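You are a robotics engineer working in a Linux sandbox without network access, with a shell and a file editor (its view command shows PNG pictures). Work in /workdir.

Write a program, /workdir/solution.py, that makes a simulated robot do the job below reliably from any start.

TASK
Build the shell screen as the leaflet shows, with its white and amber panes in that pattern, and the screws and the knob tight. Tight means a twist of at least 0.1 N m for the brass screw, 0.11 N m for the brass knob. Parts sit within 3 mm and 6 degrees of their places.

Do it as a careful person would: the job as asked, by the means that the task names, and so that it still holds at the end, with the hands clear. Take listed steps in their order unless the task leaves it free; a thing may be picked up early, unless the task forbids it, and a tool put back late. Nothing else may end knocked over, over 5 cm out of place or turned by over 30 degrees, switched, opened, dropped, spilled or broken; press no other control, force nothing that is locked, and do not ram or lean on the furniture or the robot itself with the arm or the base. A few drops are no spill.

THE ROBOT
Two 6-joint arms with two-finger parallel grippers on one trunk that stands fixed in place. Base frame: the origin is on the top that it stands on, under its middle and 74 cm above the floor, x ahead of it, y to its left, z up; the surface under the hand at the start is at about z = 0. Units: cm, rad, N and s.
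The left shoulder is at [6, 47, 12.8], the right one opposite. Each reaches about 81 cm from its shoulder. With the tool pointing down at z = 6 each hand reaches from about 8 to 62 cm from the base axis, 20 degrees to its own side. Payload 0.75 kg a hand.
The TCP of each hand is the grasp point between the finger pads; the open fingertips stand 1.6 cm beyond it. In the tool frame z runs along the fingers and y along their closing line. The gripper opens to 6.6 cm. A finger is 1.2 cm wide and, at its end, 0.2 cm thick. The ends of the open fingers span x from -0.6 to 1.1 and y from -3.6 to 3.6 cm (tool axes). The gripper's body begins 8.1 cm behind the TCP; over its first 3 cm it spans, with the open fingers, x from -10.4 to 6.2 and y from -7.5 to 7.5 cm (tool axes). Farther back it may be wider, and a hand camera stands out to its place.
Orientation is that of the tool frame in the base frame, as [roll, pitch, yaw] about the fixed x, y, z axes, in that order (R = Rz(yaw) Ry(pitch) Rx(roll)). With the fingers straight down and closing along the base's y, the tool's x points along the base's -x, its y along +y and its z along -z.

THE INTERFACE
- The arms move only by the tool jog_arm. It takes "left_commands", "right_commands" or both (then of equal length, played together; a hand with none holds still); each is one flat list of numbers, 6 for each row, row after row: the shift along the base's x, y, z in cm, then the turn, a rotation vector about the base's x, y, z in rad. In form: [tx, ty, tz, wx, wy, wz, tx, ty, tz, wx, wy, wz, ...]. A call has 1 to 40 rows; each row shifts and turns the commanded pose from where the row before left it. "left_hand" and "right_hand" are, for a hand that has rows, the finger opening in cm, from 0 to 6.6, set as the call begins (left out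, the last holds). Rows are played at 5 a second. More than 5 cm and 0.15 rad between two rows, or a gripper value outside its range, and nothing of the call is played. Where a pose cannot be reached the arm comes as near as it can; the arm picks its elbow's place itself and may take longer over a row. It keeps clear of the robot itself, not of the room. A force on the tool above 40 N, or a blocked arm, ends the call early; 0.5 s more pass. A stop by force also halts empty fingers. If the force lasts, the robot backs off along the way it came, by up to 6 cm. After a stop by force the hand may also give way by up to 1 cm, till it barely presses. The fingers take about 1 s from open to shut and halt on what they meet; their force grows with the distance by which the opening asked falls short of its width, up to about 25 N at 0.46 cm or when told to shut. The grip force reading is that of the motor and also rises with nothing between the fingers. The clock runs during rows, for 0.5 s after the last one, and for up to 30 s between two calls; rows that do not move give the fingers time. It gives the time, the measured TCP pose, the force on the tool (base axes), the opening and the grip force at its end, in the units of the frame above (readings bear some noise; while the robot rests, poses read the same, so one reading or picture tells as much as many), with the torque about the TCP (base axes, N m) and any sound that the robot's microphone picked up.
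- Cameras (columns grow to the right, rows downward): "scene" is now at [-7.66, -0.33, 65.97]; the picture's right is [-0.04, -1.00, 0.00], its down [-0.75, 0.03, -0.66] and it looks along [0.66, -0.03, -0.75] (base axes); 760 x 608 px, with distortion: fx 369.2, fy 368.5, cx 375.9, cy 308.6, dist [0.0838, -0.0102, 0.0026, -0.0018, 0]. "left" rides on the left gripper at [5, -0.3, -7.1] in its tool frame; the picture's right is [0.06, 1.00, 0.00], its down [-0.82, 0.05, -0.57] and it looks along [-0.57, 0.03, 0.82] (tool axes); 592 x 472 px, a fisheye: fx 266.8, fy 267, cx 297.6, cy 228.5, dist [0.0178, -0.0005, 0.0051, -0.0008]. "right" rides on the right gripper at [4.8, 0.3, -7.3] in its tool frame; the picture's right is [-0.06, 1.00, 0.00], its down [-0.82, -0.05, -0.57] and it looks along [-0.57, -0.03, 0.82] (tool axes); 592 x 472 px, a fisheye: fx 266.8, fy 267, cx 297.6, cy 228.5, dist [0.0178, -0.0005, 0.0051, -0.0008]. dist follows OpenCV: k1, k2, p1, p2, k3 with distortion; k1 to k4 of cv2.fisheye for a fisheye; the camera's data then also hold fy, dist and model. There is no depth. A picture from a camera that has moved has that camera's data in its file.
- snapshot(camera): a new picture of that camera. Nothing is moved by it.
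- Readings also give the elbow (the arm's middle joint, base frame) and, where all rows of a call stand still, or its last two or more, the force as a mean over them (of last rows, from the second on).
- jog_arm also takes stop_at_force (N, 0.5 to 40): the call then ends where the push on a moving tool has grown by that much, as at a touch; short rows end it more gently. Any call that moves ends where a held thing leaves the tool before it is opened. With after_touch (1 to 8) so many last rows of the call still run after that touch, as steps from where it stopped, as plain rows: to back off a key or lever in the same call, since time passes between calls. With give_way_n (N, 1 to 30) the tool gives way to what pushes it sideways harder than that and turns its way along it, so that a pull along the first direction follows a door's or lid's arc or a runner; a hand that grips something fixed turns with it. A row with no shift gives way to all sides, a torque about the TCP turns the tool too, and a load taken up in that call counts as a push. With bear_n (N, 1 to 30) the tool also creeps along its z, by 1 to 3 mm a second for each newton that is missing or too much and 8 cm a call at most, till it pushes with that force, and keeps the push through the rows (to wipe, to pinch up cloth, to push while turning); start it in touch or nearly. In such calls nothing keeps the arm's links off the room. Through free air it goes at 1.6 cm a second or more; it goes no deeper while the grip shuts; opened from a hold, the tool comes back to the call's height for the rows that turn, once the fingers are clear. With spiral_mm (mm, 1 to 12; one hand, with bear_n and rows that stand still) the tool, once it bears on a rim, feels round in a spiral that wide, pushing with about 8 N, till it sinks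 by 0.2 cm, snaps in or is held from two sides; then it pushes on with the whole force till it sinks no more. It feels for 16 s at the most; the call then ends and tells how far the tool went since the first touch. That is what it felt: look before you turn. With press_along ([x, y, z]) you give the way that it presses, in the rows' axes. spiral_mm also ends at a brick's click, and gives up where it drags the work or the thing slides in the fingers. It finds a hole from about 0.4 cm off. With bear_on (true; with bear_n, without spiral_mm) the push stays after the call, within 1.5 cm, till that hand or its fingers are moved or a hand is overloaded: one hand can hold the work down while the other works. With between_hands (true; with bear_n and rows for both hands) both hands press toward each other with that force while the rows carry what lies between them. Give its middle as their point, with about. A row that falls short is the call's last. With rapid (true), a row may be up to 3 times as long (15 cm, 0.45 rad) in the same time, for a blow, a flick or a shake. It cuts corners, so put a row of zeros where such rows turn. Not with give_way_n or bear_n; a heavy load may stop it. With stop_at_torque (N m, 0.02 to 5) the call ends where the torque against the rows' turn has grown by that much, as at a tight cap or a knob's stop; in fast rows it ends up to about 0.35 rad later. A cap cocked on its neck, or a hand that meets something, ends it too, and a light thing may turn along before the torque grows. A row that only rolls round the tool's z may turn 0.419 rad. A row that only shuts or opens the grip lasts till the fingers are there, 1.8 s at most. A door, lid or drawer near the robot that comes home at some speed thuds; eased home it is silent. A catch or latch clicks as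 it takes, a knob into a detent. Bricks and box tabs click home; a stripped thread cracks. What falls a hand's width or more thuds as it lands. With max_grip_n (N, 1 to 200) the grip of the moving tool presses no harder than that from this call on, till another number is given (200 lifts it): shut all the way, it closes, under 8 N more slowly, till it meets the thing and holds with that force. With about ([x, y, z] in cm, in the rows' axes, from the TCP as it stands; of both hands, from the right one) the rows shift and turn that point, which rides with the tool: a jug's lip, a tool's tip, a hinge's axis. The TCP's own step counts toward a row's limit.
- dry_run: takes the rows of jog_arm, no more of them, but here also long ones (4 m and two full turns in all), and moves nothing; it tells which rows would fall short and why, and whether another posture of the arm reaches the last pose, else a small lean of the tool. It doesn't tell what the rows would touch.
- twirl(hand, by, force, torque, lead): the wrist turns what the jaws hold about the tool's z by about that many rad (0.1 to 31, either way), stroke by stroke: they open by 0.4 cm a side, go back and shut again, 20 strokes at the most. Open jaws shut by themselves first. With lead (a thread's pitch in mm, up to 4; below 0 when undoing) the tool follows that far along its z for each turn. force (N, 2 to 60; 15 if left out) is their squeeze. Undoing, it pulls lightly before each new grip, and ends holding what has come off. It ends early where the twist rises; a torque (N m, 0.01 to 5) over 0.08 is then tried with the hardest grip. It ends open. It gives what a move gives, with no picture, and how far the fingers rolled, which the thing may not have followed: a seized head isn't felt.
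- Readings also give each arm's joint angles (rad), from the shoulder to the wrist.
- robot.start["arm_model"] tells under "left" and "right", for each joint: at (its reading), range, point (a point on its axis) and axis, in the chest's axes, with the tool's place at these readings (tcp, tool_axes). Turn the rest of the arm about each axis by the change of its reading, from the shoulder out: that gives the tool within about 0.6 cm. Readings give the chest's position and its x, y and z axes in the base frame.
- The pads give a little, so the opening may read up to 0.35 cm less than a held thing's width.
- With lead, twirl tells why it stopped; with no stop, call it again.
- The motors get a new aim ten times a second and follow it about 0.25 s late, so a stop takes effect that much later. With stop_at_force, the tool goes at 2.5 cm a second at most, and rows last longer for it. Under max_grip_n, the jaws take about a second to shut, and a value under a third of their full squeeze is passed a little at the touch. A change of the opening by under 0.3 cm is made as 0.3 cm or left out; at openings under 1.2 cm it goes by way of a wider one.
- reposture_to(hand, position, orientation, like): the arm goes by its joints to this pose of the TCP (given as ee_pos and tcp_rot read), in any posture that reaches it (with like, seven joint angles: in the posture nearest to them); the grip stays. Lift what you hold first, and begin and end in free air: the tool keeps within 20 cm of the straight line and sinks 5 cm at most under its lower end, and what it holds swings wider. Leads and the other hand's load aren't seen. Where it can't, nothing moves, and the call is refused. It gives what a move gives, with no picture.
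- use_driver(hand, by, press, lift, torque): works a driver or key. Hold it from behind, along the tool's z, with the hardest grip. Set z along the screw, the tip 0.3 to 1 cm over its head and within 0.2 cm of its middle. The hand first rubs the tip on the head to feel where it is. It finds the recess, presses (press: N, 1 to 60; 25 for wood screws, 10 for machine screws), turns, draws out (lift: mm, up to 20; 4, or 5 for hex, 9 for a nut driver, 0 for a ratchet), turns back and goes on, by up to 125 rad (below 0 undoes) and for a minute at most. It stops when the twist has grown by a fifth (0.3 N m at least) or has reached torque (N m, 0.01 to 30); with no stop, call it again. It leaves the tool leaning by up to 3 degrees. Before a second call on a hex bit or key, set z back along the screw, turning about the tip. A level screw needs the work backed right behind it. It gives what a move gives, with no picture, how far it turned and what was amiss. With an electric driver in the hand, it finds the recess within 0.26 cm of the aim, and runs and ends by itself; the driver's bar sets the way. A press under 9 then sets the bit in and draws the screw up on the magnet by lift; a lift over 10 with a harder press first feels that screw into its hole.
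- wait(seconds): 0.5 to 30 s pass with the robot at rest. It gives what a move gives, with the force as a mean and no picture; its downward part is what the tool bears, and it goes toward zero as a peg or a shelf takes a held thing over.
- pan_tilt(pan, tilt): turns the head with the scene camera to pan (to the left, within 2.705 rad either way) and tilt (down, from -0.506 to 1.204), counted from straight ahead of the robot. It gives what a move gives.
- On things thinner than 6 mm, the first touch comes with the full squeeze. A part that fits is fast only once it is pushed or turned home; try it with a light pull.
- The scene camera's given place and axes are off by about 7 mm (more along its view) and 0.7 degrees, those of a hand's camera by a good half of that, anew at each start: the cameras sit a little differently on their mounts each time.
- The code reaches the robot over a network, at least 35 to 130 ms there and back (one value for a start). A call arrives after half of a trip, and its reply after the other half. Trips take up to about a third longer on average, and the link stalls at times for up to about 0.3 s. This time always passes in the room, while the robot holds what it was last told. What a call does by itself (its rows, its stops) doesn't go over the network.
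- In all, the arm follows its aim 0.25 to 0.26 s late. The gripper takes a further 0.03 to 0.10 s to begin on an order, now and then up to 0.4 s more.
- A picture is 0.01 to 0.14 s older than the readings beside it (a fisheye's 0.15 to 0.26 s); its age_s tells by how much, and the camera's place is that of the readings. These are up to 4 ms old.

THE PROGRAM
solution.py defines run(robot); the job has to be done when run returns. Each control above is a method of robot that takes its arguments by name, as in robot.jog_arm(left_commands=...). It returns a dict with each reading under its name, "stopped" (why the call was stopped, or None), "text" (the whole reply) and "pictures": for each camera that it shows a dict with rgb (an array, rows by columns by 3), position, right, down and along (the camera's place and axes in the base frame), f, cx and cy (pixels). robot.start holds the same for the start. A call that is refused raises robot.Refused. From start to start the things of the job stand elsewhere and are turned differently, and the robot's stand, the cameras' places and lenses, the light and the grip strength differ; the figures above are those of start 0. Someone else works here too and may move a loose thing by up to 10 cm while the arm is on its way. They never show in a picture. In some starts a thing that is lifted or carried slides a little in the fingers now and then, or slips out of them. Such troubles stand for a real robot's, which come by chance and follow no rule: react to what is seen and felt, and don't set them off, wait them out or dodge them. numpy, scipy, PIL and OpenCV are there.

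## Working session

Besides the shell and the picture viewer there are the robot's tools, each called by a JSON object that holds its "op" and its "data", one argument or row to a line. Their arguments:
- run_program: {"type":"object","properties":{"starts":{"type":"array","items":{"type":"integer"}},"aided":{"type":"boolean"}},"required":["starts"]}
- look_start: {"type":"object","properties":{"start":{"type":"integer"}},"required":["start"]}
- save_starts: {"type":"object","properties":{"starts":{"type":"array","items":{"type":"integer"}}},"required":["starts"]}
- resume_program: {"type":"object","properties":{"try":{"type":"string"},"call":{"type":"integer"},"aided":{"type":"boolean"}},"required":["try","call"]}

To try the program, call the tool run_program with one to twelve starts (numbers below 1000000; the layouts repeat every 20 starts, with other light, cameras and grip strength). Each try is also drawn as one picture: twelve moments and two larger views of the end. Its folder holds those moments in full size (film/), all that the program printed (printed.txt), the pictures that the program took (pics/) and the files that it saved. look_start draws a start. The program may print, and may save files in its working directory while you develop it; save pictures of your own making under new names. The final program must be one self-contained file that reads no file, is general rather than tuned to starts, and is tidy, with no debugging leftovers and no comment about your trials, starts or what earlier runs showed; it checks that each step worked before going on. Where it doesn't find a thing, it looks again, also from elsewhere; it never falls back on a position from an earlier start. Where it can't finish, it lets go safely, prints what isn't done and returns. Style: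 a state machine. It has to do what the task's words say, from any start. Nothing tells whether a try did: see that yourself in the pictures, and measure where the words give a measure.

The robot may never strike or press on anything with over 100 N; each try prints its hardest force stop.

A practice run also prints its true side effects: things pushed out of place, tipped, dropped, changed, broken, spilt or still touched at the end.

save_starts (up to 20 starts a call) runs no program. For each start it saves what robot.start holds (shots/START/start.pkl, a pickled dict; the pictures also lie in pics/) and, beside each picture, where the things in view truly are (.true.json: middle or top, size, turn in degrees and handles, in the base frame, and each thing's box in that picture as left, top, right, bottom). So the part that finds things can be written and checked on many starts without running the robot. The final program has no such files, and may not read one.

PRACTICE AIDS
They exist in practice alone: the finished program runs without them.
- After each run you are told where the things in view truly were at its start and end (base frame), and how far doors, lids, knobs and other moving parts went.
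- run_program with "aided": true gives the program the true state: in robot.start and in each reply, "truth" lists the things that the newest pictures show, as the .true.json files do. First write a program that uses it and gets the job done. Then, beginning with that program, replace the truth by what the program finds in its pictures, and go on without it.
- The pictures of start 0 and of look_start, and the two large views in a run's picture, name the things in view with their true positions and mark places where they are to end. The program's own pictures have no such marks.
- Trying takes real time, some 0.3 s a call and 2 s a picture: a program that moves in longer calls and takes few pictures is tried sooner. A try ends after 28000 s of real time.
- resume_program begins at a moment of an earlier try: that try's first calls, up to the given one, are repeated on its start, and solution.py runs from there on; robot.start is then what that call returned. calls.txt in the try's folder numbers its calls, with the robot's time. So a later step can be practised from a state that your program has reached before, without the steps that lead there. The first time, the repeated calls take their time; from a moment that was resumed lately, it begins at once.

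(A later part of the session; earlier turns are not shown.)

```bash
cd /workdir && grep -vE "clear_lean| fit " runs/045_start0/printed.txt | cut -c1-150 | awk '!( /best_lie/ && $4+0<0.45)' | grep -vE "grip \((5|0),\)" | head -130
```

```text
== #148 t=317 SEARCH step 2 white pane frame (23.06,2.84,0.01|-0.1,-0.0,16.3)
   #149 right -> (22.00,-31.00,26.00|0.0,-0.0,34.4) err [0.01 0.06 0.13|0.8 -0.2 -0.2] F [-0.7, -2.4, -3.2] w 6.57 
   #150 best_lie [True] 0.52 (22.71,-24.77,0.17|5.2,-0.3,77.4)
   #150 best_lie [True] 0.61 (21.45,-36.90,0.08|-0.3,1.0,-8.4)
   #150 best_lie [True] 0.47 (22.13,-31.42,0.21|-0.0,-0.6,82.7)
   #151 right -> (18.94,-38.54,23.00|0.0,-0.0,33.2) err [0.23 0.17 0.16|0.1 -0.2 -0.2] F [4.3, 2.7, 1.9] w 6.57 
   #152 best_lie [True] 0.50 (21.10,-36.38,0.23|-0.3,0.9,-7.6)
   #153 right -> (20.91,-27.17,23.00|0.0,-0.0,53.1) err [0.00 0.14 -0.08|-0.0 0.1 -0.2] F [0.2, 2.5, 1.6] w 6.57 
   #154 best_lie [True] 0.69 (22.64,-24.20,-0.42|5.6,-1.9,82.8)
   #155 right -> (22.88,-23.96,7.73|5.6,-1.9,82.8) err [0.15 -0.02 -0.08|-0.1 -0.1 -0.3] F [0.3, -0.1, -1.4] w 6.57 
   #157 right -> (19.97,-33.50,23.00|0.0,-0.0,44.0) err [-0.17 -0.08 -0.12|0.1 0.2 -0.1] F [1.7, 3.7, 2.1] w 6.57 
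   #159 left -> (12.00,20.00,26.00|0.0,-5.7,-0.0) err [-0.15 -0.03 -0.09|-0.3 0.3 0.1] F [0.3, 2.0, -2.6] w 6.59 
   #161 left -> (28.00,20.00,26.00|-0.0,-5.7,0.0) err [0.11 0.03 -0.21|-0.2 0.1 0.0] F [-0.9, 0.0, -1.9] w 6.59 
   #162 best_lie [True] 0.48 (44.48,-38.69,0.16|-0.4,-0.3,-41.9)
   #163 left -> (22.00,31.00,26.00|0.0,-0.0,-34.4) err [0.08 -0.11 -0.01|-0.2 -0.3 0.0] F [1.2, -1.1, 0.5] w 6.59 
   #164 right -> (41.55,-39.32,23.00|0.0,-0.0,12.2) err [-0.01 -0.05 -0.07|-0.1 -0.1 0.1] F [-0.2, 0.1, -1.1] w 6.57 
   #166 right -> (36.44,-35.67,23.00|0.0,-0.0,20.4) err [0.16 -0.07 -0.11|0.3 -0.2 -0.2] F [2.4, 1.6, 0.3] w 6.57 
   #168 right -> (36.49,-32.60,23.00|0.0,-0.0,25.3) err [-0.12 -0.09 -0.10|-0.1 0.1 0.1] F [2.6, 1.8, 1.0] w 6.57 
   #170 left -> (22.00,36.00,26.00|-0.0,-5.7,-0.0) err [0.03 0.08 0.06|-0.2 0.0 -0.0] F [1.2, -2.8, 3.5] w 6.59 
   #172 left -> (22.00,31.00,26.00|0.0,-0.0,-34.4) err [-0.07 0.12 -0.01|0.2 -0.0 -0.3] F [2.6, -0.8, 1.3] w 6.59 
   #173 right -> (22.00,-31.00,26.00|0.0,-0.0,34.4) err [-0.08 0.00 0.00|-0.0 0.1 0.1] F [1.1, 2.3, 0.9] w 6.57 
   #174 best_lie [True] 0.52 (22.71,-24.76,0.16|5.3,0.0,77.1)
   #174 best_lie [True] 0.59 (21.45,-36.90,0.08|-0.2,1.0,-8.4)
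   #174 best_lie [True] 0.48 (21.99,-31.92,0.22|2.0,-2.0,84.8)
   #175 right -> (18.94,-38.54,23.00|0.0,-0.0,33.2) err [-0.04 0.17 0.23|0.0 -0.2 -0.1] F [1.1, 2.6, 1.7] w 6.57 
   #176 best_lie [True] 0.55 (21.13,-36.41,0.15|-1.0,0.9,-7.2)
   #177 right -> (20.91,-27.16,23.00|0.0,-0.0,53.1) err [-0.15 0.05 -0.01|0.0 0.3 0.2] F [-0.2, -1.4, -3.1] w 6.57 
   #178 best_lie [True] 0.65 (22.63,-24.28,-0.32|6.5,-1.6,82.6)
   #179 right -> (22.91,-24.02,7.82|6.5,-1.6,82.6) err [0.18 0.15 0.03|-0.1 -0.3 -0.3] F [-1.3, -3.2, -1.8] w 6.57 
   #181 right -> (19.81,-33.98,23.00|0.0,-0.0,43.3) err [0.16 0.02 -0.06|0.3 0.1 -0.3] F [1.9, -0.1, -0.1] w 6.57 
   #183 right -> (12.00,-20.00,26.00|-0.0,-5.7,0.0) err [-0.22 -0.08 -0.15|0.4 0.4 0.0] F [-0.8, -1.4, -3.1] w 6.57 
   #184 best_lie [True] 0.63 (22.77,-24.36,0.12|0.4,9.5,-8.3)
   #184 best_lie [True] 0.58 (21.50,-36.94,0.03|-1.4,-0.3,83.4)
   #184 best_lie [True] 0.52 (37.40,-35.58,0.18|-3.6,0.4,-14.8)
   #185 right -> (20.99,-26.77,23.00|0.0,-0.0,53.5) err [0.04 0.05 0.18|0.5 -0.3 0.1] F [-0.4, -1.2, -1.5] w 6.57 
   #186 best_lie [True] 0.65 (22.60,-24.27,-0.15|1.9,10.2,-6.2)
   #187 right -> (23.01,-24.04,7.98|10.2,-1.9,83.4) err [0.13 -0.11 -0.18|0.0 -0.5 -0.1] F [2.7, 2.5, 0.6] w 6.57 
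   #189 right -> (18.98,-38.58,23.00|0.0,-0.0,33.0) err [-0.01 -0.03 0.30|-0.1 -0.2 0.0] F [1.2, 2.8, 4.3] w 6.57 
   #191 right -> (34.58,-36.61,23.00|0.0,-0.0,20.0) err [0.03 -0.07 -0.10|0.2 0.1 0.2] F [0.4, 0.3, -0.9] w 6.57 
   #193 right -> (28.00,-20.00,26.00|0.0,-5.7,-0.0) err [-0.21 0.02 -0.03|0.5 0.3 0.1] F [1.7, 0.8, 0.6] w 6.57 
   #194 best_lie [True] 0.54 (22.51,-24.37,0.21|-0.7,0.3,-7.9)
   #194 best_lie [True] 0.50 (20.82,-36.76,0.09|0.2,-0.7,82.0)
   #195 right -> (20.74,-26.79,23.00|0.0,-0.0,53.9) err [0.05 0.04 -0.01|-0.0 -0.1 -0.1] F [0.9, 2.1, 2.0] w 6.57 
   #196 best_lie [True] 0.53 (22.71,-24.15,-0.52|0.6,1.8,-7.7)
   #197 right -> (18.36,-38.46,23.00|-0.0,-0.0,34.6) err [-0.06 0.10 -0.09|0.0 -0.1 -0.0] F [1.2, 1.6, -1.5] w 6.57 
   #198 best_lie [True] 0.54 (21.10,-36.39,0.22|0.9,-0.7,82.6)
   #199 right -> (22.00,-36.00,26.00|0.0,-5.7,0.0) err [-0.10 0.05 0.07|0.2 0.1 0.0] F [-0.6, 0.5, -0.4] w 6.57 
   #200 best_lie [True] 0.45 (22.48,-24.10,0.18|0.1,-0.2,-9.4)
   #200 best_lie [True] 0.45 (21.02,-36.45,0.20|0.4,0.6,82.5)
   #200 best_lie [True] 0.54 (43.63,-40.04,0.08|1.6,0.7,80.7)
   #201 right -> (40.68,-40.58,23.00|0.0,-0.0,10.5) err [0.04 -0.16 -0.01|-0.3 0.1 -0.0] F [-0.8, -0.9, -1.0] w 6.57 
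   #202 best_lie [True] 0.53 (42.63,-39.78,-0.32|3.4,0.9,81.3)
   #203 right -> (18.56,-38.17,23.00|0.0,-0.0,35.1) err [0.04 0.09 0.16|0.0 -0.2 -0.1] F [1.2, 1.4, -0.1] w 6.57 
   #204 best_lie [True] 0.53 (21.11,-36.38,0.17|2.0,0.4,82.5)
   #205 right -> (20.72,-26.53,23.00|0.0,-0.0,54.3) err [0.19 -0.03 0.02|0.0 -0.1 0.1] F [-0.1, -1.1, -2.4] w 6.57 
== #206 t=433 SWEEP step 2 white pane frame (23.06,2.84,0.01|-0.1,-0.0,16.3)
   #207 right -> (22.00,-31.00,26.00|0.0,-0.0,34.4) err [-0.10 -0.22 0.04|0.2 0.1 0.1] F [-0.6, 0.2, -2.7] w 6.57 
   #208 left -> (28.71,4.51,20.01|-0.1,-27.5,16.3) err [-0.18 -0.14 -0.12|-0.1 0.4 0.3] F [-2.3, 10.3, -6.3] w 5.0 
   #210 left -> (33.04,5.72,14.51|-0.1,-17.2,16.3) err [0.03 -0.10 0.07|-0.1 0.0 0.1] F [1.0, -1.7, 0.3] w 5.0 
   #212 left -> (33.06,-5.83,14.50|0.0,-17.2,-15.1) err [0.68 0.44 0.17|0.0 -0.5 0.8] F [4.2, -3.2, 1.4] w 1.6 T
   #213 left -> (32.59,-6.13,14.50|0.0,-17.2,-15.1) err [0.72 0.47 0.07|0.1 -0.3 0.5] F [-5.5, 16.9, -1.8] w 1.6 T
   #215 left -> (29.02,-4.49,20.00|-0.0,-27.5,-14.6) err [-0.06 0.09 0.38|-0.5 0.1 0.2] F [-0.9, 4.1, -1.9] w 5.0 
   #217 left -> (22.00,31.00,26.00|0.0,-0.0,-34.4) err [-0.02 0.09 -0.02|-0.1 -0.6 -0.2] F [0.8, -2.8, 4.2] w 5.0 
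   #218 left -> (12.51,6.22,8.38|-40.1,-0.0,-14.5) err [0.00 -0.19 -0.01|-0.1 -0.0 -0.6] F [2.4, -5.6, -0.2] w 0.0 
   #221 left -> (38.73,-0.41,3.39|-40.1,-0.0,-14.4) err [0.11 0.15 -0.07|0.3 -0.2 -0.3] F [-6.0, 4.8, -1.5] w 0.0 T
   #222 left -> (38.84,3.73,10.33|-39.8,-0.1,-14.7) err [0.15 0.06 -0.03|0.2 -0.6 -0.0] F [2.5, -1.7, 0.4] w 0.0 
   #223 left -> (12.01,4.07,9.45|-40.1,-0.0,-14.4) err [0.09 -0.12 0.27|-0.4 0.1 -0.5] F [2.1, -4.8, -0.3] w 0.0 
   #226 left -> (38.21,-2.87,4.45|-40.1,-0.0,-10.8) err [-0.01 0.15 -0.20|0.3 0.2 0.1] F [2.0, -2.1, -1.1] w 0.0 T
   #227 left -> (38.20,1.28,11.25|-39.8,0.2,-10.7) err [-0.02 0.15 0.15|0.1 -0.3 0.0] F [4.5, -4.0, 0.8] w 0.0 
   #228 left -> (11.41,0.71,9.45|-40.1,-0.0,-10.8) err [-0.00 -0.11 -0.25|-0.2 0.4 -0.1] F [1.9, -5.2, 0.0] w 0.0 
   #231 left -> (37.89,-4.38,4.45|-40.1,-0.0,-10.8) err [-0.06 0.22 -0.22|0.4 0.3 0.1] F [-4.5, 4.3, -2.7] w 0.0 T
   #232 left -> (37.83,-0.16,11.24|-39.8,0.4,-10.8) err [-0.06 0.05 0.28|0.0 -0.1 0.2] F [0.3, -0.5, -1.9] w 0.0 
   #233 left -> (22.00,31.00,26.00|0.0,-0.0,-34.4) err [-0.03 0.17 -0.19|-0.1 -0.5 0.3] F [0.7, -2.2, 1.2] w 0.0 
   #234 left -> (13.11,-2.18,20.00|-0.0,-0.0,-10.8) err [-0.01 0.06 -0.47|0.4 0.3 0.3] F [2.7, -16.4, 6.2] w 4.96 
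   #236 left -> (13.11,-2.28,14.51|0.1,-0.0,-10.8) err [-0.13 -0.03 0.18|-0.3 0.1 -0.0] F [-0.3, 3.9, -2.9] w 4.96 
   #238 left -> (12.80,0.00,14.50|-0.0,-0.0,-16.7) err [0.14 -0.27 0.25|-0.9 -0.1 0.6] F [2.8, -11.6, 3.0] w 1.57 T
   #239 left -> (12.70,0.19,14.50|0.0,-0.0,-16.7) err [0.19 -0.11 0.26|-0.7 -0.1 -0.0] F [2.2, -6.5, 2.5] w 1.57 T
   #241 left -> (12.92,-0.11,20.00|0.0,-0.0,-16.8) err [-0.08 -0.05 0.05|0.0 0.0 0.1] F [-1.5, 11.4, -7.1] w 4.98 
   #243 left -> (22.00,31.00,26.00|0.0,-0.0,-34.4) err [0.07 -0.00 0.06|0.1 -0.3 -0.1] F [2.6, -2.8, 2.4] w 4.98 
   #244 left -> (28.62,-4.80,20.03|0.0,-27.5,-16.7) err [-0.03 0.06 -0.11|-0.1 0.5 0.2] F [6.0, -14.6, 5.5] w 4.98 
   #246 left -> (32.89,-6.10,14.53|-0.0,-17.2,-16.7) err [-0.08 0.14 0.70|-0.8 -0.2 0.1] F [-8.8, 19.7, -6.4] w 4.98 
   #247 left -> (32.89,-6.10,14.53|-0.0,-17.2,-16.7) err [-0.06 0.11 -0.26|0.2 0.2 0.1] F [1.0, -0.9, 0.2] w 4.98 
   #249 left -> (32.95,5.80,14.50|0.0,-17.2,15.6) err [-0.44 -0.51 -0.50|-0.1 0.6 -0.5] F [-0.5, -2.8, 0.3] w 1.6 T
   #250 left -> (33.26,6.16,14.50|0.0,-17.2,15.6) err [-0.69 -0.73 -0.50|-0.5 0.7 -0.5] F [-0.4, -10.0, 1.9] w 1.6 T
   #252 left -> (28.04,4.14,20.00|-0.0,-27.5,15.1) err [0.12 -0.16 -0.28|0.1 0.5 0.0] F [3.6, -6.8, 3.1] w 5.0 
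   #254 left -> (22.00,31.00,26.00|0.0,-0.0,-34.4) err [-0.07 -0.08 -0.08|-0.1 -0.9 -0.4] F [0.0, -0.3, 1.2] w 5.0 
   #255 right -> (12.09,-6.73,8.38|40.1,-0.0,15.1) err [-0.08 0.21 0.11|0.2 0.1 0.3] F [-0.4, 1.2, -0.8] w 0.0 
   #258 right -> (38.22,0.19,3.40|40.1,0.0,15.0) err [-0.06 0.02 -0.15|0.0 -0.2 0.1] F [2.1, 3.3, -0.8] w 0.0 T
   #259 right -> (38.16,-3.79,10.25|40.0,-0.2,15.2) err [0.06 0.01 -0.17|-0.2 -0.2 0.1] F [4.5, 4.3, 0.0] w 0.0 
   #260 right -> (11.54,-4.60,9.46|40.1,0.0,15.0) err [-0.00 -0.21 -0.09|0.2 0.2 0.1] F [-3.1, -1.4, -2.7] w 0.0 
   #263 right -> (37.63,2.36,4.46|40.1,0.0,15.1) err [0.11 -0.05 0.04|-0.1 -0.3 0.0] F [5.3, 6.5, 0.3] w 0.0 T
   #264 right -> (37.74,-1.70,11.50|39.9,-0.2,15.1) err [0.15 0.03 0.06|0.0 -0.3 0.1] F [4.8, 3.5, 0.0] w 0.0 
   #265 right -> (11.17,-3.23,9.46|40.1,0.0,15.1) err [0.29 0.11 0.09|0.5 -0.0 -0.2] F [2.7, 4.7, 0.9] w 0.0 
   #268 right -> (37.32,3.79,4.46|40.1,0.0,14.9) err [-0.11 -0.09 -0.16|-0.2 -0.1 0.0] F [2.4, 2.4, -1.5] w 0.0 T
   #269 right -> (37.21,-0.30,11.30|39.9,-0.0,15.0) err [-0.09 -0.11 -0.27|-0.2 -0.2 -0.0] F [0.6, 0.9, -0.8] w 0.0 
   #270 right -> (22.00,-31.00,26.00|0.0,-0.0,34.4) err [-0.02 -0.23 -0.07|-0.0 -0.1 -0.3] F [0.3, 0.6, -2.3] w 0.0 
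SWEEP: no white pane is to be found
== #270 t=634 RECOVER step 2 white pane frame (22.81,2.51,0.01|-0.1,0.0,14.9)
   #271 grip (6.5,) w 6.49 force 0.1
   #272 grip (1.5,) w 1.49 force 0.0
== #273 t=638 PARK step 2 white pane frame (22.66,2.67,-0.00|-0.0,-0.0,15.2)
== #273 t=638 SEARCH step 2 white pane frame (22.66,2.67,-0.00|-0.0,-0.0,15.2)
   #274 best_lie [True] 0.96 (30.51,12.49,0.15|-1.1,-3.3,-73.0)
   #274 best_lie [True] 0.48 (22.63,-24.74,0.21|4.8,-0.2,77.3)
   #274 best_lie [True] 0.56 (21.44,-36.90,0.08|-0.3,-0.7,82.3)
   #275 left -> (28.77,14.94,23.00|0.0,-0.0,-54.6) err [-0.06 0.06 -0.21|0.3 -0.0 0.1] F [-0.7, 0.1, -1.7] w 6.49 
   #276 best_lie [True] 0.96 (30.30,12.51,0.72|0.2,-6.5,-74.4)
   #277 left -> (22.00,31.00,26.00|0.0,-0.0,-34.4) err [0.02 -0.14 0.10|-0.2 -0.2 0.1] F [1.2, -2.9, 2.5] w 6.49 
   #278 right -> (28.35,4.22,20.00|-0.0,-27.5,15.2) err [-0.06 -0.31 0.14|0.1 0.4 -0.4] F [-1.4, -8.2, -3.3] w 5.0 
   #280 right -> (32.66,5.40,14.50|-0.0,-17.2,15.3) err [-0.09 0.04 0.67|1.1 -0.1 -0.1] F [2.9, 8.2, 3.8] w 5.0 
   #281 right -> (32.66,5.40,14.50|-0.0,-17.2,15.3) err [-0.02 0.01 -0.09|-0.3 0.2 -0.1] F [-4.1, -14.8, -6.4] w 5.0 
   #283 right -> (32.64,-5.71,14.50|0.0,-17.2,-15.0) err [0.43 -0.20 -0.18|0.2 -0.1 -0.2] F [3.9, 2.1, -0.6] w 1.6 T
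   #284 right -> (32.34,-5.57,14.50|0.0,-17.2,-15.0) err [0.52 -0.24 -0.02|0.2 -0.1 -0.2] F [-2.5, -11.5, 0.1] w 1.6 T
   #286 right -> (28.53,-4.58,20.00|0.0,-27.5,-15.2) err [0.19 0.01 -0.51|0.1 0.4 -0.2] F [-1.4, -5.1, -2.9] w 5.0 
   #288 right -> (22.00,-31.00,26.00|0.0,-0.0,34.4) err [0.00 0.03 0.07|-0.1 -0.4 0.2] F [3.0, 4.0, 4.5] w 5.0 
   #289 left -> (30.32,12.41,8.89|0.2,-6.5,-74.4) err [-0.05 -0.47 0.08|-0.2 -0.4 -0.2] F [3.7, -6.6, 2.0] w 6.49 
   #290 best_lie [True] 0.72 (30.34,12.43,0.15|0.2,0.2,-73.6)
   #291 left -> (30.43,12.08,8.30|0.2,0.2,-73.6) err [0.11 -0.12 0.06|0.1 -0.2 0.1] F [1.5, -2.2, -0.3] w 6.49 
== #291 t=684 GRASP step 2 white pane frame (22.83,-3.09,0.00|0.0,-0.0,-15.0)
   #292 left -> (30.43,12.08,5.30|0.2,0.2,-73.6) err [0.06 -0.08 -0.13|0.2 -0.0 -0.0] F [5.4, -7.3, 0.3] w 6.49 
   #294 left -> (30.46,12.07,3.05|0.2,0.3,-73.7) err [-0.02 0.01 0.01|0.1 0.0 -0.1] F [1.8, -0.5, 0.2] w 6.49 
   #295 left -> (30.46,12.07,2.25|0.2,0.3,-73.7) err [-0.05 0.01 -0.06|-0.1 -0.1 0.0] F [-2.6, 2.2, -1.5] w 6.49 
   #296 left -> (30.41,12.08,1.94|0.3,0.2,-73.6) err [0.06 -0.04 0.09|-0.2 0.1 -0.1] F [0.4, -1.4, -0.6] w 6.49 T
   #297 left -> (30.41,12.08,1.69|0.3,0.2,-73.6) err [0.08 -0.04 0.33|-0.3 -0.1 -0.2] F [2.7, -3.8, 7.2] w 6.51 T
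   #298 grip (0, 12) w 0.0 force 19.6
GRASP: the fingers missed the white pane
== #298 t=699 RECOVER step 2 white pane frame (22.83,-3.09,0.00|0.0,-0.0,-15.0)
   #299 grip (1.5,) w 1.49 force 0.1
   #300 grip (6.5,) w 6.49 force 0.2
   #301 left -> (22.00,31.00,26.00|0.0,-0.0,-34.4) err [0.00 0.28 0.10|-0.2 -0.0 0.1] F [1.0, -1.5, 2.0] w 1.49 
```

View /workdir/runs/045_start0/film.png

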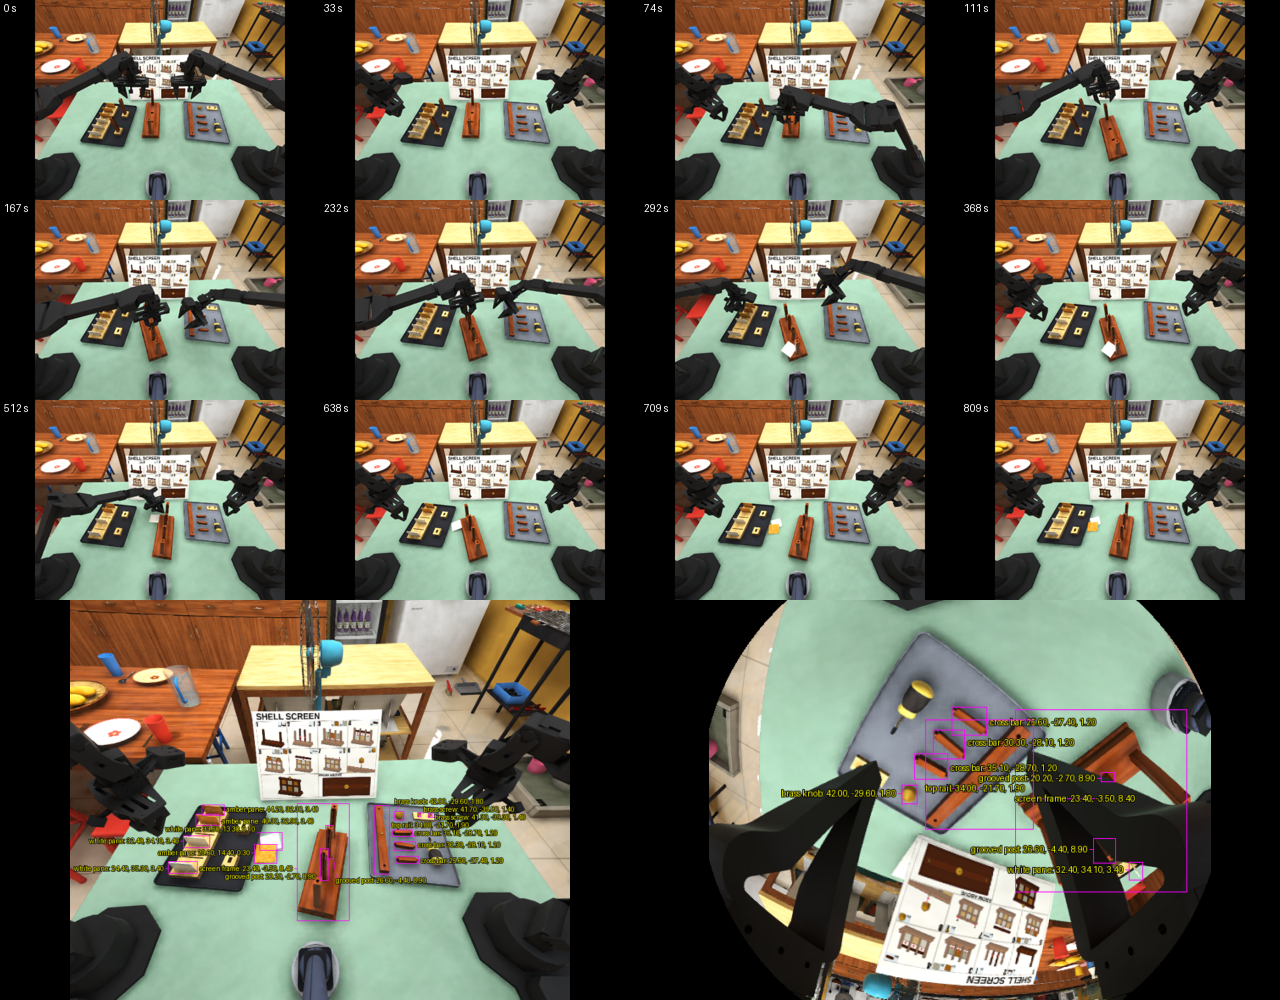

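```bash
cd /workdir && wc src/*.py && cat src/a_base.py
```

```text
   223   1109   8712 src/a_base.py
   269   1762  14410 src/b_vision.py
   346   1960  17877 src/c_arm.py
   918   5169  45690 src/d_job.py
    83    653   5346 src/dev.py
    25     86   1571 src/t_search.py
    24    116   1782 src/t_tow.py
    38    256   2210 src/x1.py
    21    138   1120 src/x10.py
    17    115    786 src/x11.py
    57    343   2890 src/x2.py
    55    309   2592 src/x3.py
    27    146   1269 src/x4.py
    96    586   4959 src/x5.py
     4     43    292 src/x6.py
    14     55    596 src/x7.py
    14     62    477 src/x8.py
    37    213   1738 src/x9.py
  2268  13121 114317 total
"""Builds the shell screen: posts, lower panes, cross bars, upper panes, rail, screws, knob.

The head camera finds each thing roughly. The hand cameras then fit its edges to a model, both
where it lies and in the fingers. Sightings of the frame keep the arms calibrated. A state machine
(class Job) takes the parts through the leaflet's order and checks each step.

Units are cm and rad. A pose is a 4 x 4 matrix, in the base frame unless said otherwise.
"""
import itertools
from collections import namedtuple
from enum import Enum

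import cv2
import numpy as np
from scipy.linalg import block_diag
from scipy.spatial import ConvexHull
from scipy.spatial.transform import Rotation


class Trouble(Exception):
    """A step did not work out."""


# ---------------------------------------------------------------------------------------------
# Rigid motions
# ---------------------------------------------------------------------------------------------

def twist(six):
    """The pose for a shift and a rotation vector."""
    matrix = np.eye(4)
    matrix[:3, 3] = six[:3]
    matrix[:3, :3] = Rotation.from_rotvec(six[3:]).as_matrix()
    return matrix


def untwist(matrix):
    return np.r_[matrix[:3, 3], Rotation.from_matrix(matrix[:3, :3]).as_rotvec()]


def pose(x=0.0, y=0.0, z=0.0, yaw=0.0):
    return twist([x, y, z, 0, 0, yaw])


def inverse(matrix):
    return np.linalg.inv(matrix)


def carry(matrix, points):
    return np.asarray(points) @ matrix[:3, :3].T + matrix[:3, 3]


def adjoint(matrix):
    """Maps a small twist in a pose's own axes to the same motion in its parent's axes."""
    turn = matrix[:3, :3]
    return np.block([[turn, np.cross(matrix[:3, 3], turn.T).T], [np.zeros((3, 3)), turn]])


def gap(goal, start):
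    """The shift and the turn, in base axes, that lead from one pose to another."""
    turn = Rotation.from_matrix(goal[:3, :3] @ start[:3, :3].T)
    return np.r_[goal[:3, 3] - start[:3, 3], turn.as_rotvec()]


def nudged(matrix, six):
    """A pose after a shift and a turn in base axes."""
    return pose(*matrix[:3, 3]) @ twist(six) @ pose(*-matrix[:3, 3]) @ matrix


def heading(matrix):
    return np.arctan2(matrix[1, 0], matrix[0, 0])


def wrap(angle):
    return (angle + np.pi) % (2 * np.pi) - np.pi


def direction(angle):
    return np.array([np.cos(angle), np.sin(angle)])


def spread(*sigmas):
    return np.diag(np.square(sigmas))


def raised(matrix, height):
    return pose(z=height) @ matrix


HALF_TURN = pose(yaw=np.pi)
DOWNWARD = twist([0, 0, 0, 0, np.pi, 0])


def hand(x=0.0, y=0.0, z=0.0, yaw=0.0, tilt=0.0):
    """A tool pose with the fingers down. The camera looks towards yaw; tilt swings them that way."""
    return pose(x, y, z, yaw) @ twist([0, 0, 0, 0, -tilt, 0]) @ DOWNWARD


# ---------------------------------------------------------------------------------------------
# Models of the things, as convex pieces. The origin is under the middle, x runs lengthwise.
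# ---------------------------------------------------------------------------------------------

NOTHING, WOOD, HOLE, BRASS, WHITE, AMBER, PINE, BLACK, STEEL, HANDLE, TABLE, SHADE = range(12)

TRAY_FLOOR = 0.4
BASE_TOP = 2.91
POST_TOP = 16.8
POST_LENGTH = 15.7
TENON = 1.81
BAY = 6.74
END_POST = 10.4
SCREW_HOLE = 10.58
BAR_HEIGHT = 1.55
RAIL_HEIGHT = 1.68
STUD_TOP = 2.85
SHANK = 1.56
SCREW_HEAD = 0.47


def box(x0, x1, y0, y1, z0, z1, material=WOOD):
    return np.array(list(itertools.product((x0, x1), (y0, y1), (z0, z1))), float), material


def slab(half_x, half_y, z0, z1, material=WOOD):
    return box(-half_x, half_x, -half_y, half_y, z0, z1, material)


def rod(x, profile, material):
    """An upright round piece; the profile lists radius and height."""
    angles = np.arange(20) * np.pi / 10
    return np.array([(x + r * np.cos(a), r * np.sin(a), z) for r, z in profile for a in angles]), material


def cheeks(x0, x1, z0, z1):
    """The two walls of a groove with its flared mouth."""
    outline = ((0.8, z0), (0.16, z0), (0.16, z1 - 1.0), (0.54, z1), (0.8, z1))
    return [(np.array([(x, side * y, z) for x in (x0, x1) for y, z in outline]), WOOD) for side in (1, -1)]


def moved(pieces, matrix):
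    return [(carry(matrix, corners), material) for corners, material in pieces]


def both_ends(pieces):
    return pieces + moved(pieces, HALF_TURN)


def pane(material):
    outline = ((2.8, 0.0), (3.0, 0.2), (3.0, 5.8), (2.8, 6.0))
    return [(np.array([(s * x, y, z) for s in (1, -1) for y in (-0.125, 0.125) for x, z in outline]), material)]


FRAME = [slab(12.14, 4.4, 0.79, BASE_TOP), slab(12.5, 5.0, 0.22, 0.79)] + both_ends(
    [box(9.82, 11.41, -0.8, 0.8, BASE_TOP, POST_TOP), *cheeks(9.36, 9.82, BASE_TOP, POST_TOP),
     box(2.89, 3.85, -0.82, 0.82, BASE_TOP - 0.01, BASE_TOP + 0.002, HOLE),
     rod(SCREW_HOLE, [(0.315, POST_TOP - 0.01), (0.315, POST_TOP + 0.002)], HOLE)])
POST = [slab(0.3, 0.8, TENON, POST_LENGTH), slab(0.44, 0.76, 0.1, TENON)] + both_ends(
    cheeks(0.3, 0.74, TENON, POST_LENGTH))
BAR = [slab(2.5, 0.575, 0, BAR_HEIGHT)] + both_ends([box(2.5, 2.98, -0.125, 0.125, 0, BAR_HEIGHT)])
RAIL = [slab(12.05, 1.256, 0, RAIL_HEIGHT), rod(0, [(0.28, RAIL_HEIGHT), (0.28, STUD_TOP)], BRASS)] + both_ends(
    [rod(SCREW_HOLE, [(0.34, RAIL_HEIGHT - 0.01), (0.34, RAIL_HEIGHT + 0.002)], HOLE)])
SCREW = [rod(0, [(0.3, 0), (0.3, SHANK)], BRASS), rod(0, [(0.54, SHANK), (0.54, 1.93), (0.4, 2.03)], BRASS)]
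KNOB = [rod(0, [(1.31, 0), (1.31, 1.5), (1.22, 1.75), (1.08, 1.92), (0.1, 2.8)], BRASS)]
SHAFT = [rod(0, [(0.14, 0), (0.265, 0.3), (0.265, 1.4)], BLACK), rod(0, [(0.28, 1.4), (0.28, 4.25)], STEEL)]
DRIVER = SHAFT + [rod(0, [(1.28, 4.25), (1.41, 4.5), (1.32, 5.4)], BRASS),
                  rod(0, [(1.32, 5.4), (1.69, 6.43), (1.74, 8.67)], BLACK),
                  rod(0, [(1.74, 8.67), (1.41, 9.15), (0.7, 9.5)], BRASS)]

# One finger in the tool frame, y counted from its pad: its outline as the hand camera sees it,
# and hulls of all that it hides.
FINGER_OUTLINE = np.array([(1.66, 1.84, -2.47), (1.19, 0.79, -0.07), (0.89, 0.02, 1.53),
                           (-0.11, -0.01, 1.45), (-2.1, 0.55, -3.95)])
FINGER_HULLS = [np.r_[FINGER_OUTLINE, [(-2.35, 0.65, -5.0), (1.9, 2.4, -4.5)]],
                np.array([(1.85 + 0.85 * np.cos(a), y, -5.05 + 0.85 * np.sin(a))
                          for a in np.arange(12) * np.pi / 6 for y in (0.75, 3.1)]
                         + list(itertools.product((-1.9, 2.2), (0.77, 3.1), (-5.7, -7.5))))]
FINGERTIP = 1.55


class Shape:
    """Convex pieces with points strewn along their edges. Cover hides edges but offers none."""

    SPACING = 0.08

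    def __init__(self, pieces, cover=()):
        self.pieces = pieces
        self.solids = []
        for corners, material in [*pieces, *cover]:
            planes = ConvexHull(corners).equations
            self.solids.append((planes[np.unique(planes.round(5), axis=0, return_index=True)[1]], material))
        strewn = [edge for corners, _ in pieces for edge in self._edges(corners)]
        self.points, self.tangents, self.faces = map(np.concatenate, zip(*strewn))

    def _edges(self, corners):
        hull = ConvexHull(corners)
        normals = hull.equations[:, :3]
        for i, neighbours in enumerate(hull.neighbors):
            for j in neighbours[neighbours > i]:
                a, b = corners[np.intersect1d(hull.simplices[i], hull.simplices[j])]
                length = np.linalg.norm(b - a)
                if normals[i] @ normals[j] < 0.9999 and length > 0.05:
                    count = max(1, round(length / self.SPACING))
                    yield (a + np.outer((np.arange(count) + 0.5) / count, b - a),
                           np.tile((b - a) / length, (count, 1)), np.tile(normals[[i, j]], (count, 1, 1)))


def cast(origin, rays, bodies):
    """What each ray meets first among bodies (shape, pose): distance, material and normal."""
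    count = len(rays)
    distance, materials, normals = np.full(count, 1e3), np.full(count, NOTHING), np.zeros((count, 3))
    for shape, place in bodies:
        start, ways = carry(inverse(place), origin), rays @ place[:3, :3]
        for planes, material in shape.solids:
            slope = ways @ planes[:, :3].T
            slope[np.abs(slope) < 1e-9] = 1e-9
            crossing = -(planes[:, :3] @ start + planes[:, 3]) / slope
            entries = np.where(slope < 0, crossing, -np.inf)
            entry = entries.max(1)
            hit = (entry > 0) & (entry < np.where(slope > 0, crossing, np.inf).min(1)) & (entry < distance - 1e-6)
            distance[hit], materials[hit] = entry[hit], material
            normals[hit] = planes[entries[hit].argmax(1), :3] @ place[:3, :3].T
    return distance, materials, normals
```

```bash
cd /workdir && sed -n 1,420p src/b_vision.py
```

```text
# ---------------------------------------------------------------------------------------------
# Vision
# ---------------------------------------------------------------------------------------------

TABLE_COLOUR = np.array([150, 183, 153], np.float32)

Outline = namedtuple("Outline", "points tangents normals materials upness free")
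Fit = namedtuple("Fit", "pose covariance score")
Footprint = namedtuple("Footprint", "length width height material")


def above(value, threshold, softness):
    return 0.5 + 0.5 * np.tanh((value - threshold) / (2 * softness))


def likeness(rgb, material):
    """How much colours look like a material, from 0 to 1."""
    r, g, b = np.moveaxis(rgb, -1, 0)
    red, yellow = (r - g) / (r + g + 16), (g - b) / (g + b + 16)
    if material == WOOD:
        return above(red, 0.19, 0.035)
    if material == PINE:
        return above(red, 0.015, 0.012) * above(0.19, red, 0.02) * above(yellow, 0.12, 0.03) * above(g, 55, 10)
    if material == BRASS:
        return above(yellow, 0.27, 0.04) * above(0.26, red, 0.03)
    if material == AMBER:
        return above(yellow, 0.33, 0.04) * above(0.32, red, 0.03)
    if material == WHITE:
        return above(0.16, yellow, 0.025) * above(red, -0.04, 0.015) * above(g, 85, 12)
    if material == BLACK:
        return above(75, rgb.max(-1), 10) * above(0.25, np.abs(red), 0.04)
    if material == TABLE:
        return above(-0.05, red, 0.01)
    if material == HANDLE:
        return np.maximum(likeness(rgb, BRASS), likeness(rgb, BLACK))
    return np.ones_like(r)


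def sample(image, pixels):
    """An image's values at fractional pixels."""
    flat = pixels.reshape(-1, 2).astype(np.float32)
    rows = np.r_[flat, np.zeros((-len(flat) % 1024, 2), np.float32)].reshape(-1, 1024, 2)
    values = cv2.remap(image, rows, None, cv2.INTER_LINEAR, borderMode=cv2.BORDER_REPLICATE)
    return values.reshape((-1,) + image.shape[2:])[:len(flat)].reshape(pixels.shape[:-1] + image.shape[2:])


def camera_pose(picture):
    matrix = pose(*picture["position"])
    matrix[:3, :3] = Rotation.from_matrix(np.c_[picture["right"], picture["down"], picture["along"]]).as_matrix()
    return matrix


class View:
    """A picture, balanced on the table's colour, with its lens and its camera's pose."""

    IMAGE_CIRCLE = 292

    def __init__(self, picture, camera):
        self.camera = camera
        self.fisheye = picture["model"] == "fisheye"
        self.focal = np.array([picture["f"], picture["fy"]])
        self.centre = np.array([picture["cx"], picture["cy"]])
        self.distortion = np.array(picture["dist"], float)
        self.rgb = picture["rgb"].astype(np.float32)
        r, g, b = np.moveaxis(self.rgb, -1, 0)
        table = (g > 1.06 * r) & (g < 1.7 * r) & (g > b) & (g > 70)
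        if table.mean() > 0.005:
            self.rgb *= TABLE_COLOUR / np.median(self.rgb[table], 0)
        self.hidden = np.pad(np.zeros(np.subtract(r.shape, 12), np.uint8), 6, constant_values=1)
        if self.fisheye:
            rows, columns = np.indices(r.shape)
            self.hidden[np.hypot(columns - self.centre[0], rows - self.centre[1]) > self.IMAGE_CIRCLE] = 1

    def _bend(self, x, y):
        """The lens's distortion of ideal image coordinates."""
        k, r2 = self.distortion, x * x + y * y
        if self.fisheye:
            scale = 1 + r2 * (k[0] + r2 * (k[1] + r2 * (k[2] + r2 * k[3])))
            return np.stack([x * scale, y * scale], -1)
        scale = 1 + r2 * (k[0] + r2 * (k[1] + r2 * k[4]))
        return np.stack([x * scale + 2 * k[2] * x * y + k[3] * (r2 + 2 * x * x),
                         y * scale + 2 * k[3] * x * y + k[2] * (r2 + 2 * y * y)], -1)

    def project(self, points):
        x, y, z = np.moveaxis(carry(inverse(self.camera), points), -1, 0)
        radius = np.hypot(x, y) + 1e-9
        scale = (np.minimum(np.arctan2(radius, z), 1.6) / radius if self.fisheye
                 else 1 / np.maximum(z, radius / 2))
        return self.centre + self.focal * self._bend(x * scale, y * scale)

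    def rays(self, pixels):
        wanted = (pixels - self.centre) / self.focal
        ideal = wanted.copy()
        for _ in range(10):
            ideal += wanted - self._bend(ideal[..., 0], ideal[..., 1])
        radius = np.linalg.norm(ideal, axis=-1, keepdims=True) + 1e-9
        angle = radius if self.fisheye else np.arctan(radius)
        return np.concatenate([ideal / radius * np.sin(angle), np.cos(angle)], -1) @ self.camera[:3, :3].T

    def hide(self, corners, margin=3):
        """Leaves out what lies behind a convex body."""
        shares = np.linspace(0, 1, 6)[:, None, None, None]
        pixels = self.project((corners[:, None] * shares + corners * (1 - shares)).reshape(-1, 3))
        hull = cv2.convexHull(pixels.round().astype(np.int32))
        cv2.fillConvexPoly(self.hidden, hull, 1)
        cv2.polylines(self.hidden, [hull], True, 1, 2 * margin + 1)

    def shows(self, pixels):
        return sample(self.hidden, pixels) == 0

    def across(self, place, points, tangents):
        """Where edge points appear, and the normals of their edges there."""
        pixels = self.project(carry(place, points))
        along = self.project(carry(place, points + 0.01 * tangents)) - pixels
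        return pixels, along[:, ::-1] * [-1, 1] / (np.linalg.norm(along, axis=1, keepdims=True) + 1e-12)

    def sensitivity(self, place, points, normals):
        """How far edge points move across their edges for each part of a twist of the pose."""
        points_here = carry(place, points)
        pixels = self.project(points_here)
        shift = np.stack([((self.project(points_here + 1e-3 * axis) - pixels) * normals).sum(1) / 1e-3
                          for axis in place[:3, :3].T], -1)
        return np.c_[shift, np.cross(points, shift)]


def outline(view, shape, place, others=(), spacing=2.5):
    """The edge points of a shape that a view shows, with what lies on their two sides."""
    eye = view.camera[:3, 3]
    facing = np.einsum("nij,nj->ni", shape.faces, carry(inverse(place), eye) - shape.points) > 0
    smooth = (shape.faces[:, 0] * shape.faces[:, 1]).sum(1) > 0.8
    pixels, normals = view.across(place, shape.points, shape.tangents)
    index = np.flatnonzero(facing.any(1) & ~(smooth & facing.all(1)))
    steps = np.minimum(np.linalg.norm(np.diff(pixels[index], axis=0, prepend=0), axis=1), spacing)
    index = index[(np.diff(np.cumsum(steps) // spacing, prepend=-1) > 0)]
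    index = index[view.shows(pixels[index])]
    probes = pixels[index] + np.array([-0.05, 0.05, -2, 2])[:, None, None] * normals[index]
    depth, materials, faces = (np.reshape(a, (4, len(index)) + a.shape[1:])
                               for a in cast(eye, view.rays(probes.reshape(-1, 2)), [(shape, place), *others]))

    def alike(a, b):
        return (materials[a] == materials[b]) & ((materials[a] == NOTHING) | ((faces[a] * faces[b]).sum(1) > 0.8))

    beyond = depth[:2] - np.linalg.norm(carry(place, shape.points[index]) - eye, axis=1)
    keep = (np.abs(beyond.min(0)) < 0.08) & (~alike(0, 1) | (beyond.max(0) > 1.0))
    return Outline(shape.points[index][keep], shape.tangents[index][keep], normals[index][keep],
                   materials[:2].T[keep], faces[:2, :, 2].T[keep], (alike(0, 2) & alike(1, 3))[keep])


def silhouettes(view, edges, materials):
    """For each material: its likeness map, the edge points that bound it, and their outward normals."""
    for material in materials:
        inside = edges.materials == material
        bounds = inside.sum(1) == 1
        if bounds.any():
            outward = edges.normals[bounds] * np.where(inside[bounds, :1], 1, -1)
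            yield likeness(view.rgb, material), edges.points[bounds], outward


def align_colours(view, groups, guess, covariance):
    """The pose, among random ones about a guess, whose silhouettes suit the colours best."""
    random = np.random.default_rng(0)
    count = sum(len(points) for _, points, _ in groups)
    slopes = np.concatenate([view.sensitivity(guess, points, outward) for _, points, outward in groups])
    prior = np.linalg.inv(covariance)
    tries = np.r_[np.zeros((1, 6)), random.multivariate_normal(np.zeros(6), covariance, 2000)]
    for blur in (5, 3, 2, 1.3):
        turns = Rotation.from_rotvec(tries[:, 3:]).as_matrix().transpose(0, 2, 1)
        scores = -0.004 * np.einsum("ki,ij,kj->k", tries, prior, tries)
        for image, points, outward in groups:
            soft = cv2.GaussianBlur(image, (0, 0), 0.6 * blur)
            pixels = view.project(carry(guess, points @ turns + tries[:, None, :3]))
            inside, outside = sample(soft, pixels - blur * outward), sample(soft, pixels + blur * outward)
            scores += (inside * (1 - outside)).sum(1) / count
        best = tries[np.argsort(-scores)[:24]]
        scatter = np.linalg.inv(4 * prior + slopes.T @ slopes / count / (0.45 * blur) ** 2)
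        tries = np.r_[best, np.repeat(best, 30, 0) + random.multivariate_normal(np.zeros(6), scatter, 720)]
    return guess @ twist(best[0])


def measure_edges(view, edges, place, reach):
    """The picture's edge nearest to each model edge: its pixel, its normal and its quality."""
    pixels, normals = view.across(place, edges.points, edges.tangents)
    offsets = np.arange(-reach - 2, reach + 2.01, 0.5)
    line = pixels[:, None] + offsets[:, None] * normals[:, None]
    colours = np.mean([sample(view.rgb, line + k * normals[:, None, ::-1] * [1, -1]) for k in (-1, 0, 1)], 0)
    sides, offsets = (colours[:, :-8], colours[:, 8:]), offsets[4:-4]
    contrast = np.linalg.norm(colours[:, 6:-2] - colours[:, 2:-6], axis=2)
    quality = contrast / (contrast + 20)
    for side in (0, 1):
        for material in set(edges.materials[:, side]) - {NOTHING, HOLE}:
            here = edges.materials[:, side] == material
            quality[here] *= 0.15 + 0.85 * likeness(sides[side][here], material)
            here &= edges.materials[:, 1 - side] == NOTHING
            quality[here] *= 1 - 0.7 * likeness(sides[1 - side][here], material)
    light = np.where(edges.materials == HOLE, -2, edges.upness)
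    shaded = (edges.materials[:, 0] == edges.materials[:, 1]) | (edges.materials == HOLE).any(1)
    brighter = (shaded * (light[:, 1] - light[:, 0]))[:, None]
    quality *= (np.abs(brighter) < 0.5) | ((sides[1] - sides[0]).sum(2) * brighter > 0)
    peaks = quality[:, 1:-1] * (contrast[:, 1:-1] >= contrast[:, :-2]) * (contrast[:, 1:-1] > contrast[:, 2:])
    best = (peaks * np.exp(-(offsets[1:-1] / reach) ** 2)).argmax(1)
    rows = np.arange(len(best))
    left, middle, right = (contrast[rows, best + k] for k in range(3))
    found = offsets[best + 1] + 0.25 * np.clip((left - right) / np.minimum(left - 2 * middle + right, -1e-6), -1, 1)
    return pixels + found[:, None] * normals, normals, peaks[rows, best]


def align_edges(view, edges, place, guess, covariance):
    """Refines a pose until its edges lie on the picture's. The score is the share that does."""
    prior = np.linalg.inv(covariance)
    for reach in (4, 3, 2):
        targets, normals, quality = measure_edges(view, edges, place, reach)
        for _ in range(4):
            slopes = view.sensitivity(place, edges.points, normals)
            misses = ((targets - view.project(carry(place, edges.points))) * normals).sum(1)
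            weights = quality * np.where(edges.free, 1, 0.3) / (1 + (misses / (0.3 * reach)) ** 2)
            information = prior + slopes.T @ (slopes * weights[:, None])
            pull = slopes.T @ (weights * misses) - prior @ untwist(inverse(guess) @ place)
            place = place @ twist(np.linalg.solve(information, pull))
    telling = np.where(edges.materials[:, 0] != edges.materials[:, 1], 1, 0.2)
    score = np.average((np.abs(misses) < 1) * np.minimum(quality / 0.3, 1), weights=telling)
    return Fit(place, np.linalg.inv(information), score)


def fit(view, shape, guess, covariance, others=()):
    """Fits a shape to a view. The covariance is that of a twist in the guess's own axes."""
    materials = {material for _, material in shape.pieces} - {HOLE}
    groups = list(silhouettes(view, outline(view, shape, guess, others, spacing=5), materials))
    if sum(len(points) for _, points, _ in groups) < 5:
        return Fit(guess, covariance, 0.0)
    starts = (align_colours(view, groups, guess, covariance), guess)
    outlines = [(outline(view, shape, start, others), start) for start in starts]
    fits = [align_edges(view, edges, start, guess, covariance) for edges, start in outlines if len(edges.points) >= 10]

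    def merit(found):
        off = untwist(inverse(guess) @ found.pose)
        return found.score - 0.01 * off @ np.linalg.solve(covariance, off)

    return max(fits, key=merit, default=Fit(guess, covariance, 0.0))


def best_fit(view, shape, guesses, covariance, others=()):
    return max((fit(view, shape, guess, covariance, others) for guess in guesses), key=lambda each: each.score)


def scan(view, footprint, floor, area, count):
    """Poses in an area (x0, x1, y0, y1) where a low block may stand, the likeliest first."""
    cell = 0.25
    length, width, height, material = footprint
    x, y = np.meshgrid(np.arange(area[0], area[1], cell), np.arange(area[2], area[3], cell))
    pixels = view.project(np.stack([x, y, np.full_like(x, floor + 0.6 * height)], -1))
    plan = sample(likeness(view.rgb, material), pixels) * view.shows(pixels)
    margin = 0.3 + 0.45 * height
    radius = np.ceil((np.hypot(length, width) / 2 + margin + 1.5) / cell)
    kx, ky = np.meshgrid(*[np.arange(-radius, radius + 1) * cell] * 2)
    yaws, scores = np.radians(np.arange(-90, 90, 4)), []
    for yaw in yaws:
        outside = np.maximum(np.abs(kx * np.cos(yaw) + ky * np.sin(yaw)) - length / 2,
                             np.abs(ky * np.cos(yaw) - kx * np.sin(yaw)) - width / 2)
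        body, ring = above(0, outside, 0.1), above(outside, margin, 0.1) * above(margin + 0.8, outside, 0.1)
        scores.append(cv2.filter2D(plan, -1, body / body.sum() - 1.5 * ring / ring.sum()))
    best, turns = np.max(scores, 0), yaws[np.argmax(scores, 0)]
    found = []
    while len(found) < count and best.max() > 0.15:
        peak = np.unravel_index(best.argmax(), best.shape)
        found.append(pose(x[peak], y[peak], floor, turns[peak]))
        best[np.hypot(x - x[peak], y - y[peak]) < max(length, width) / 2 + 0.5] = 0
    return found
```

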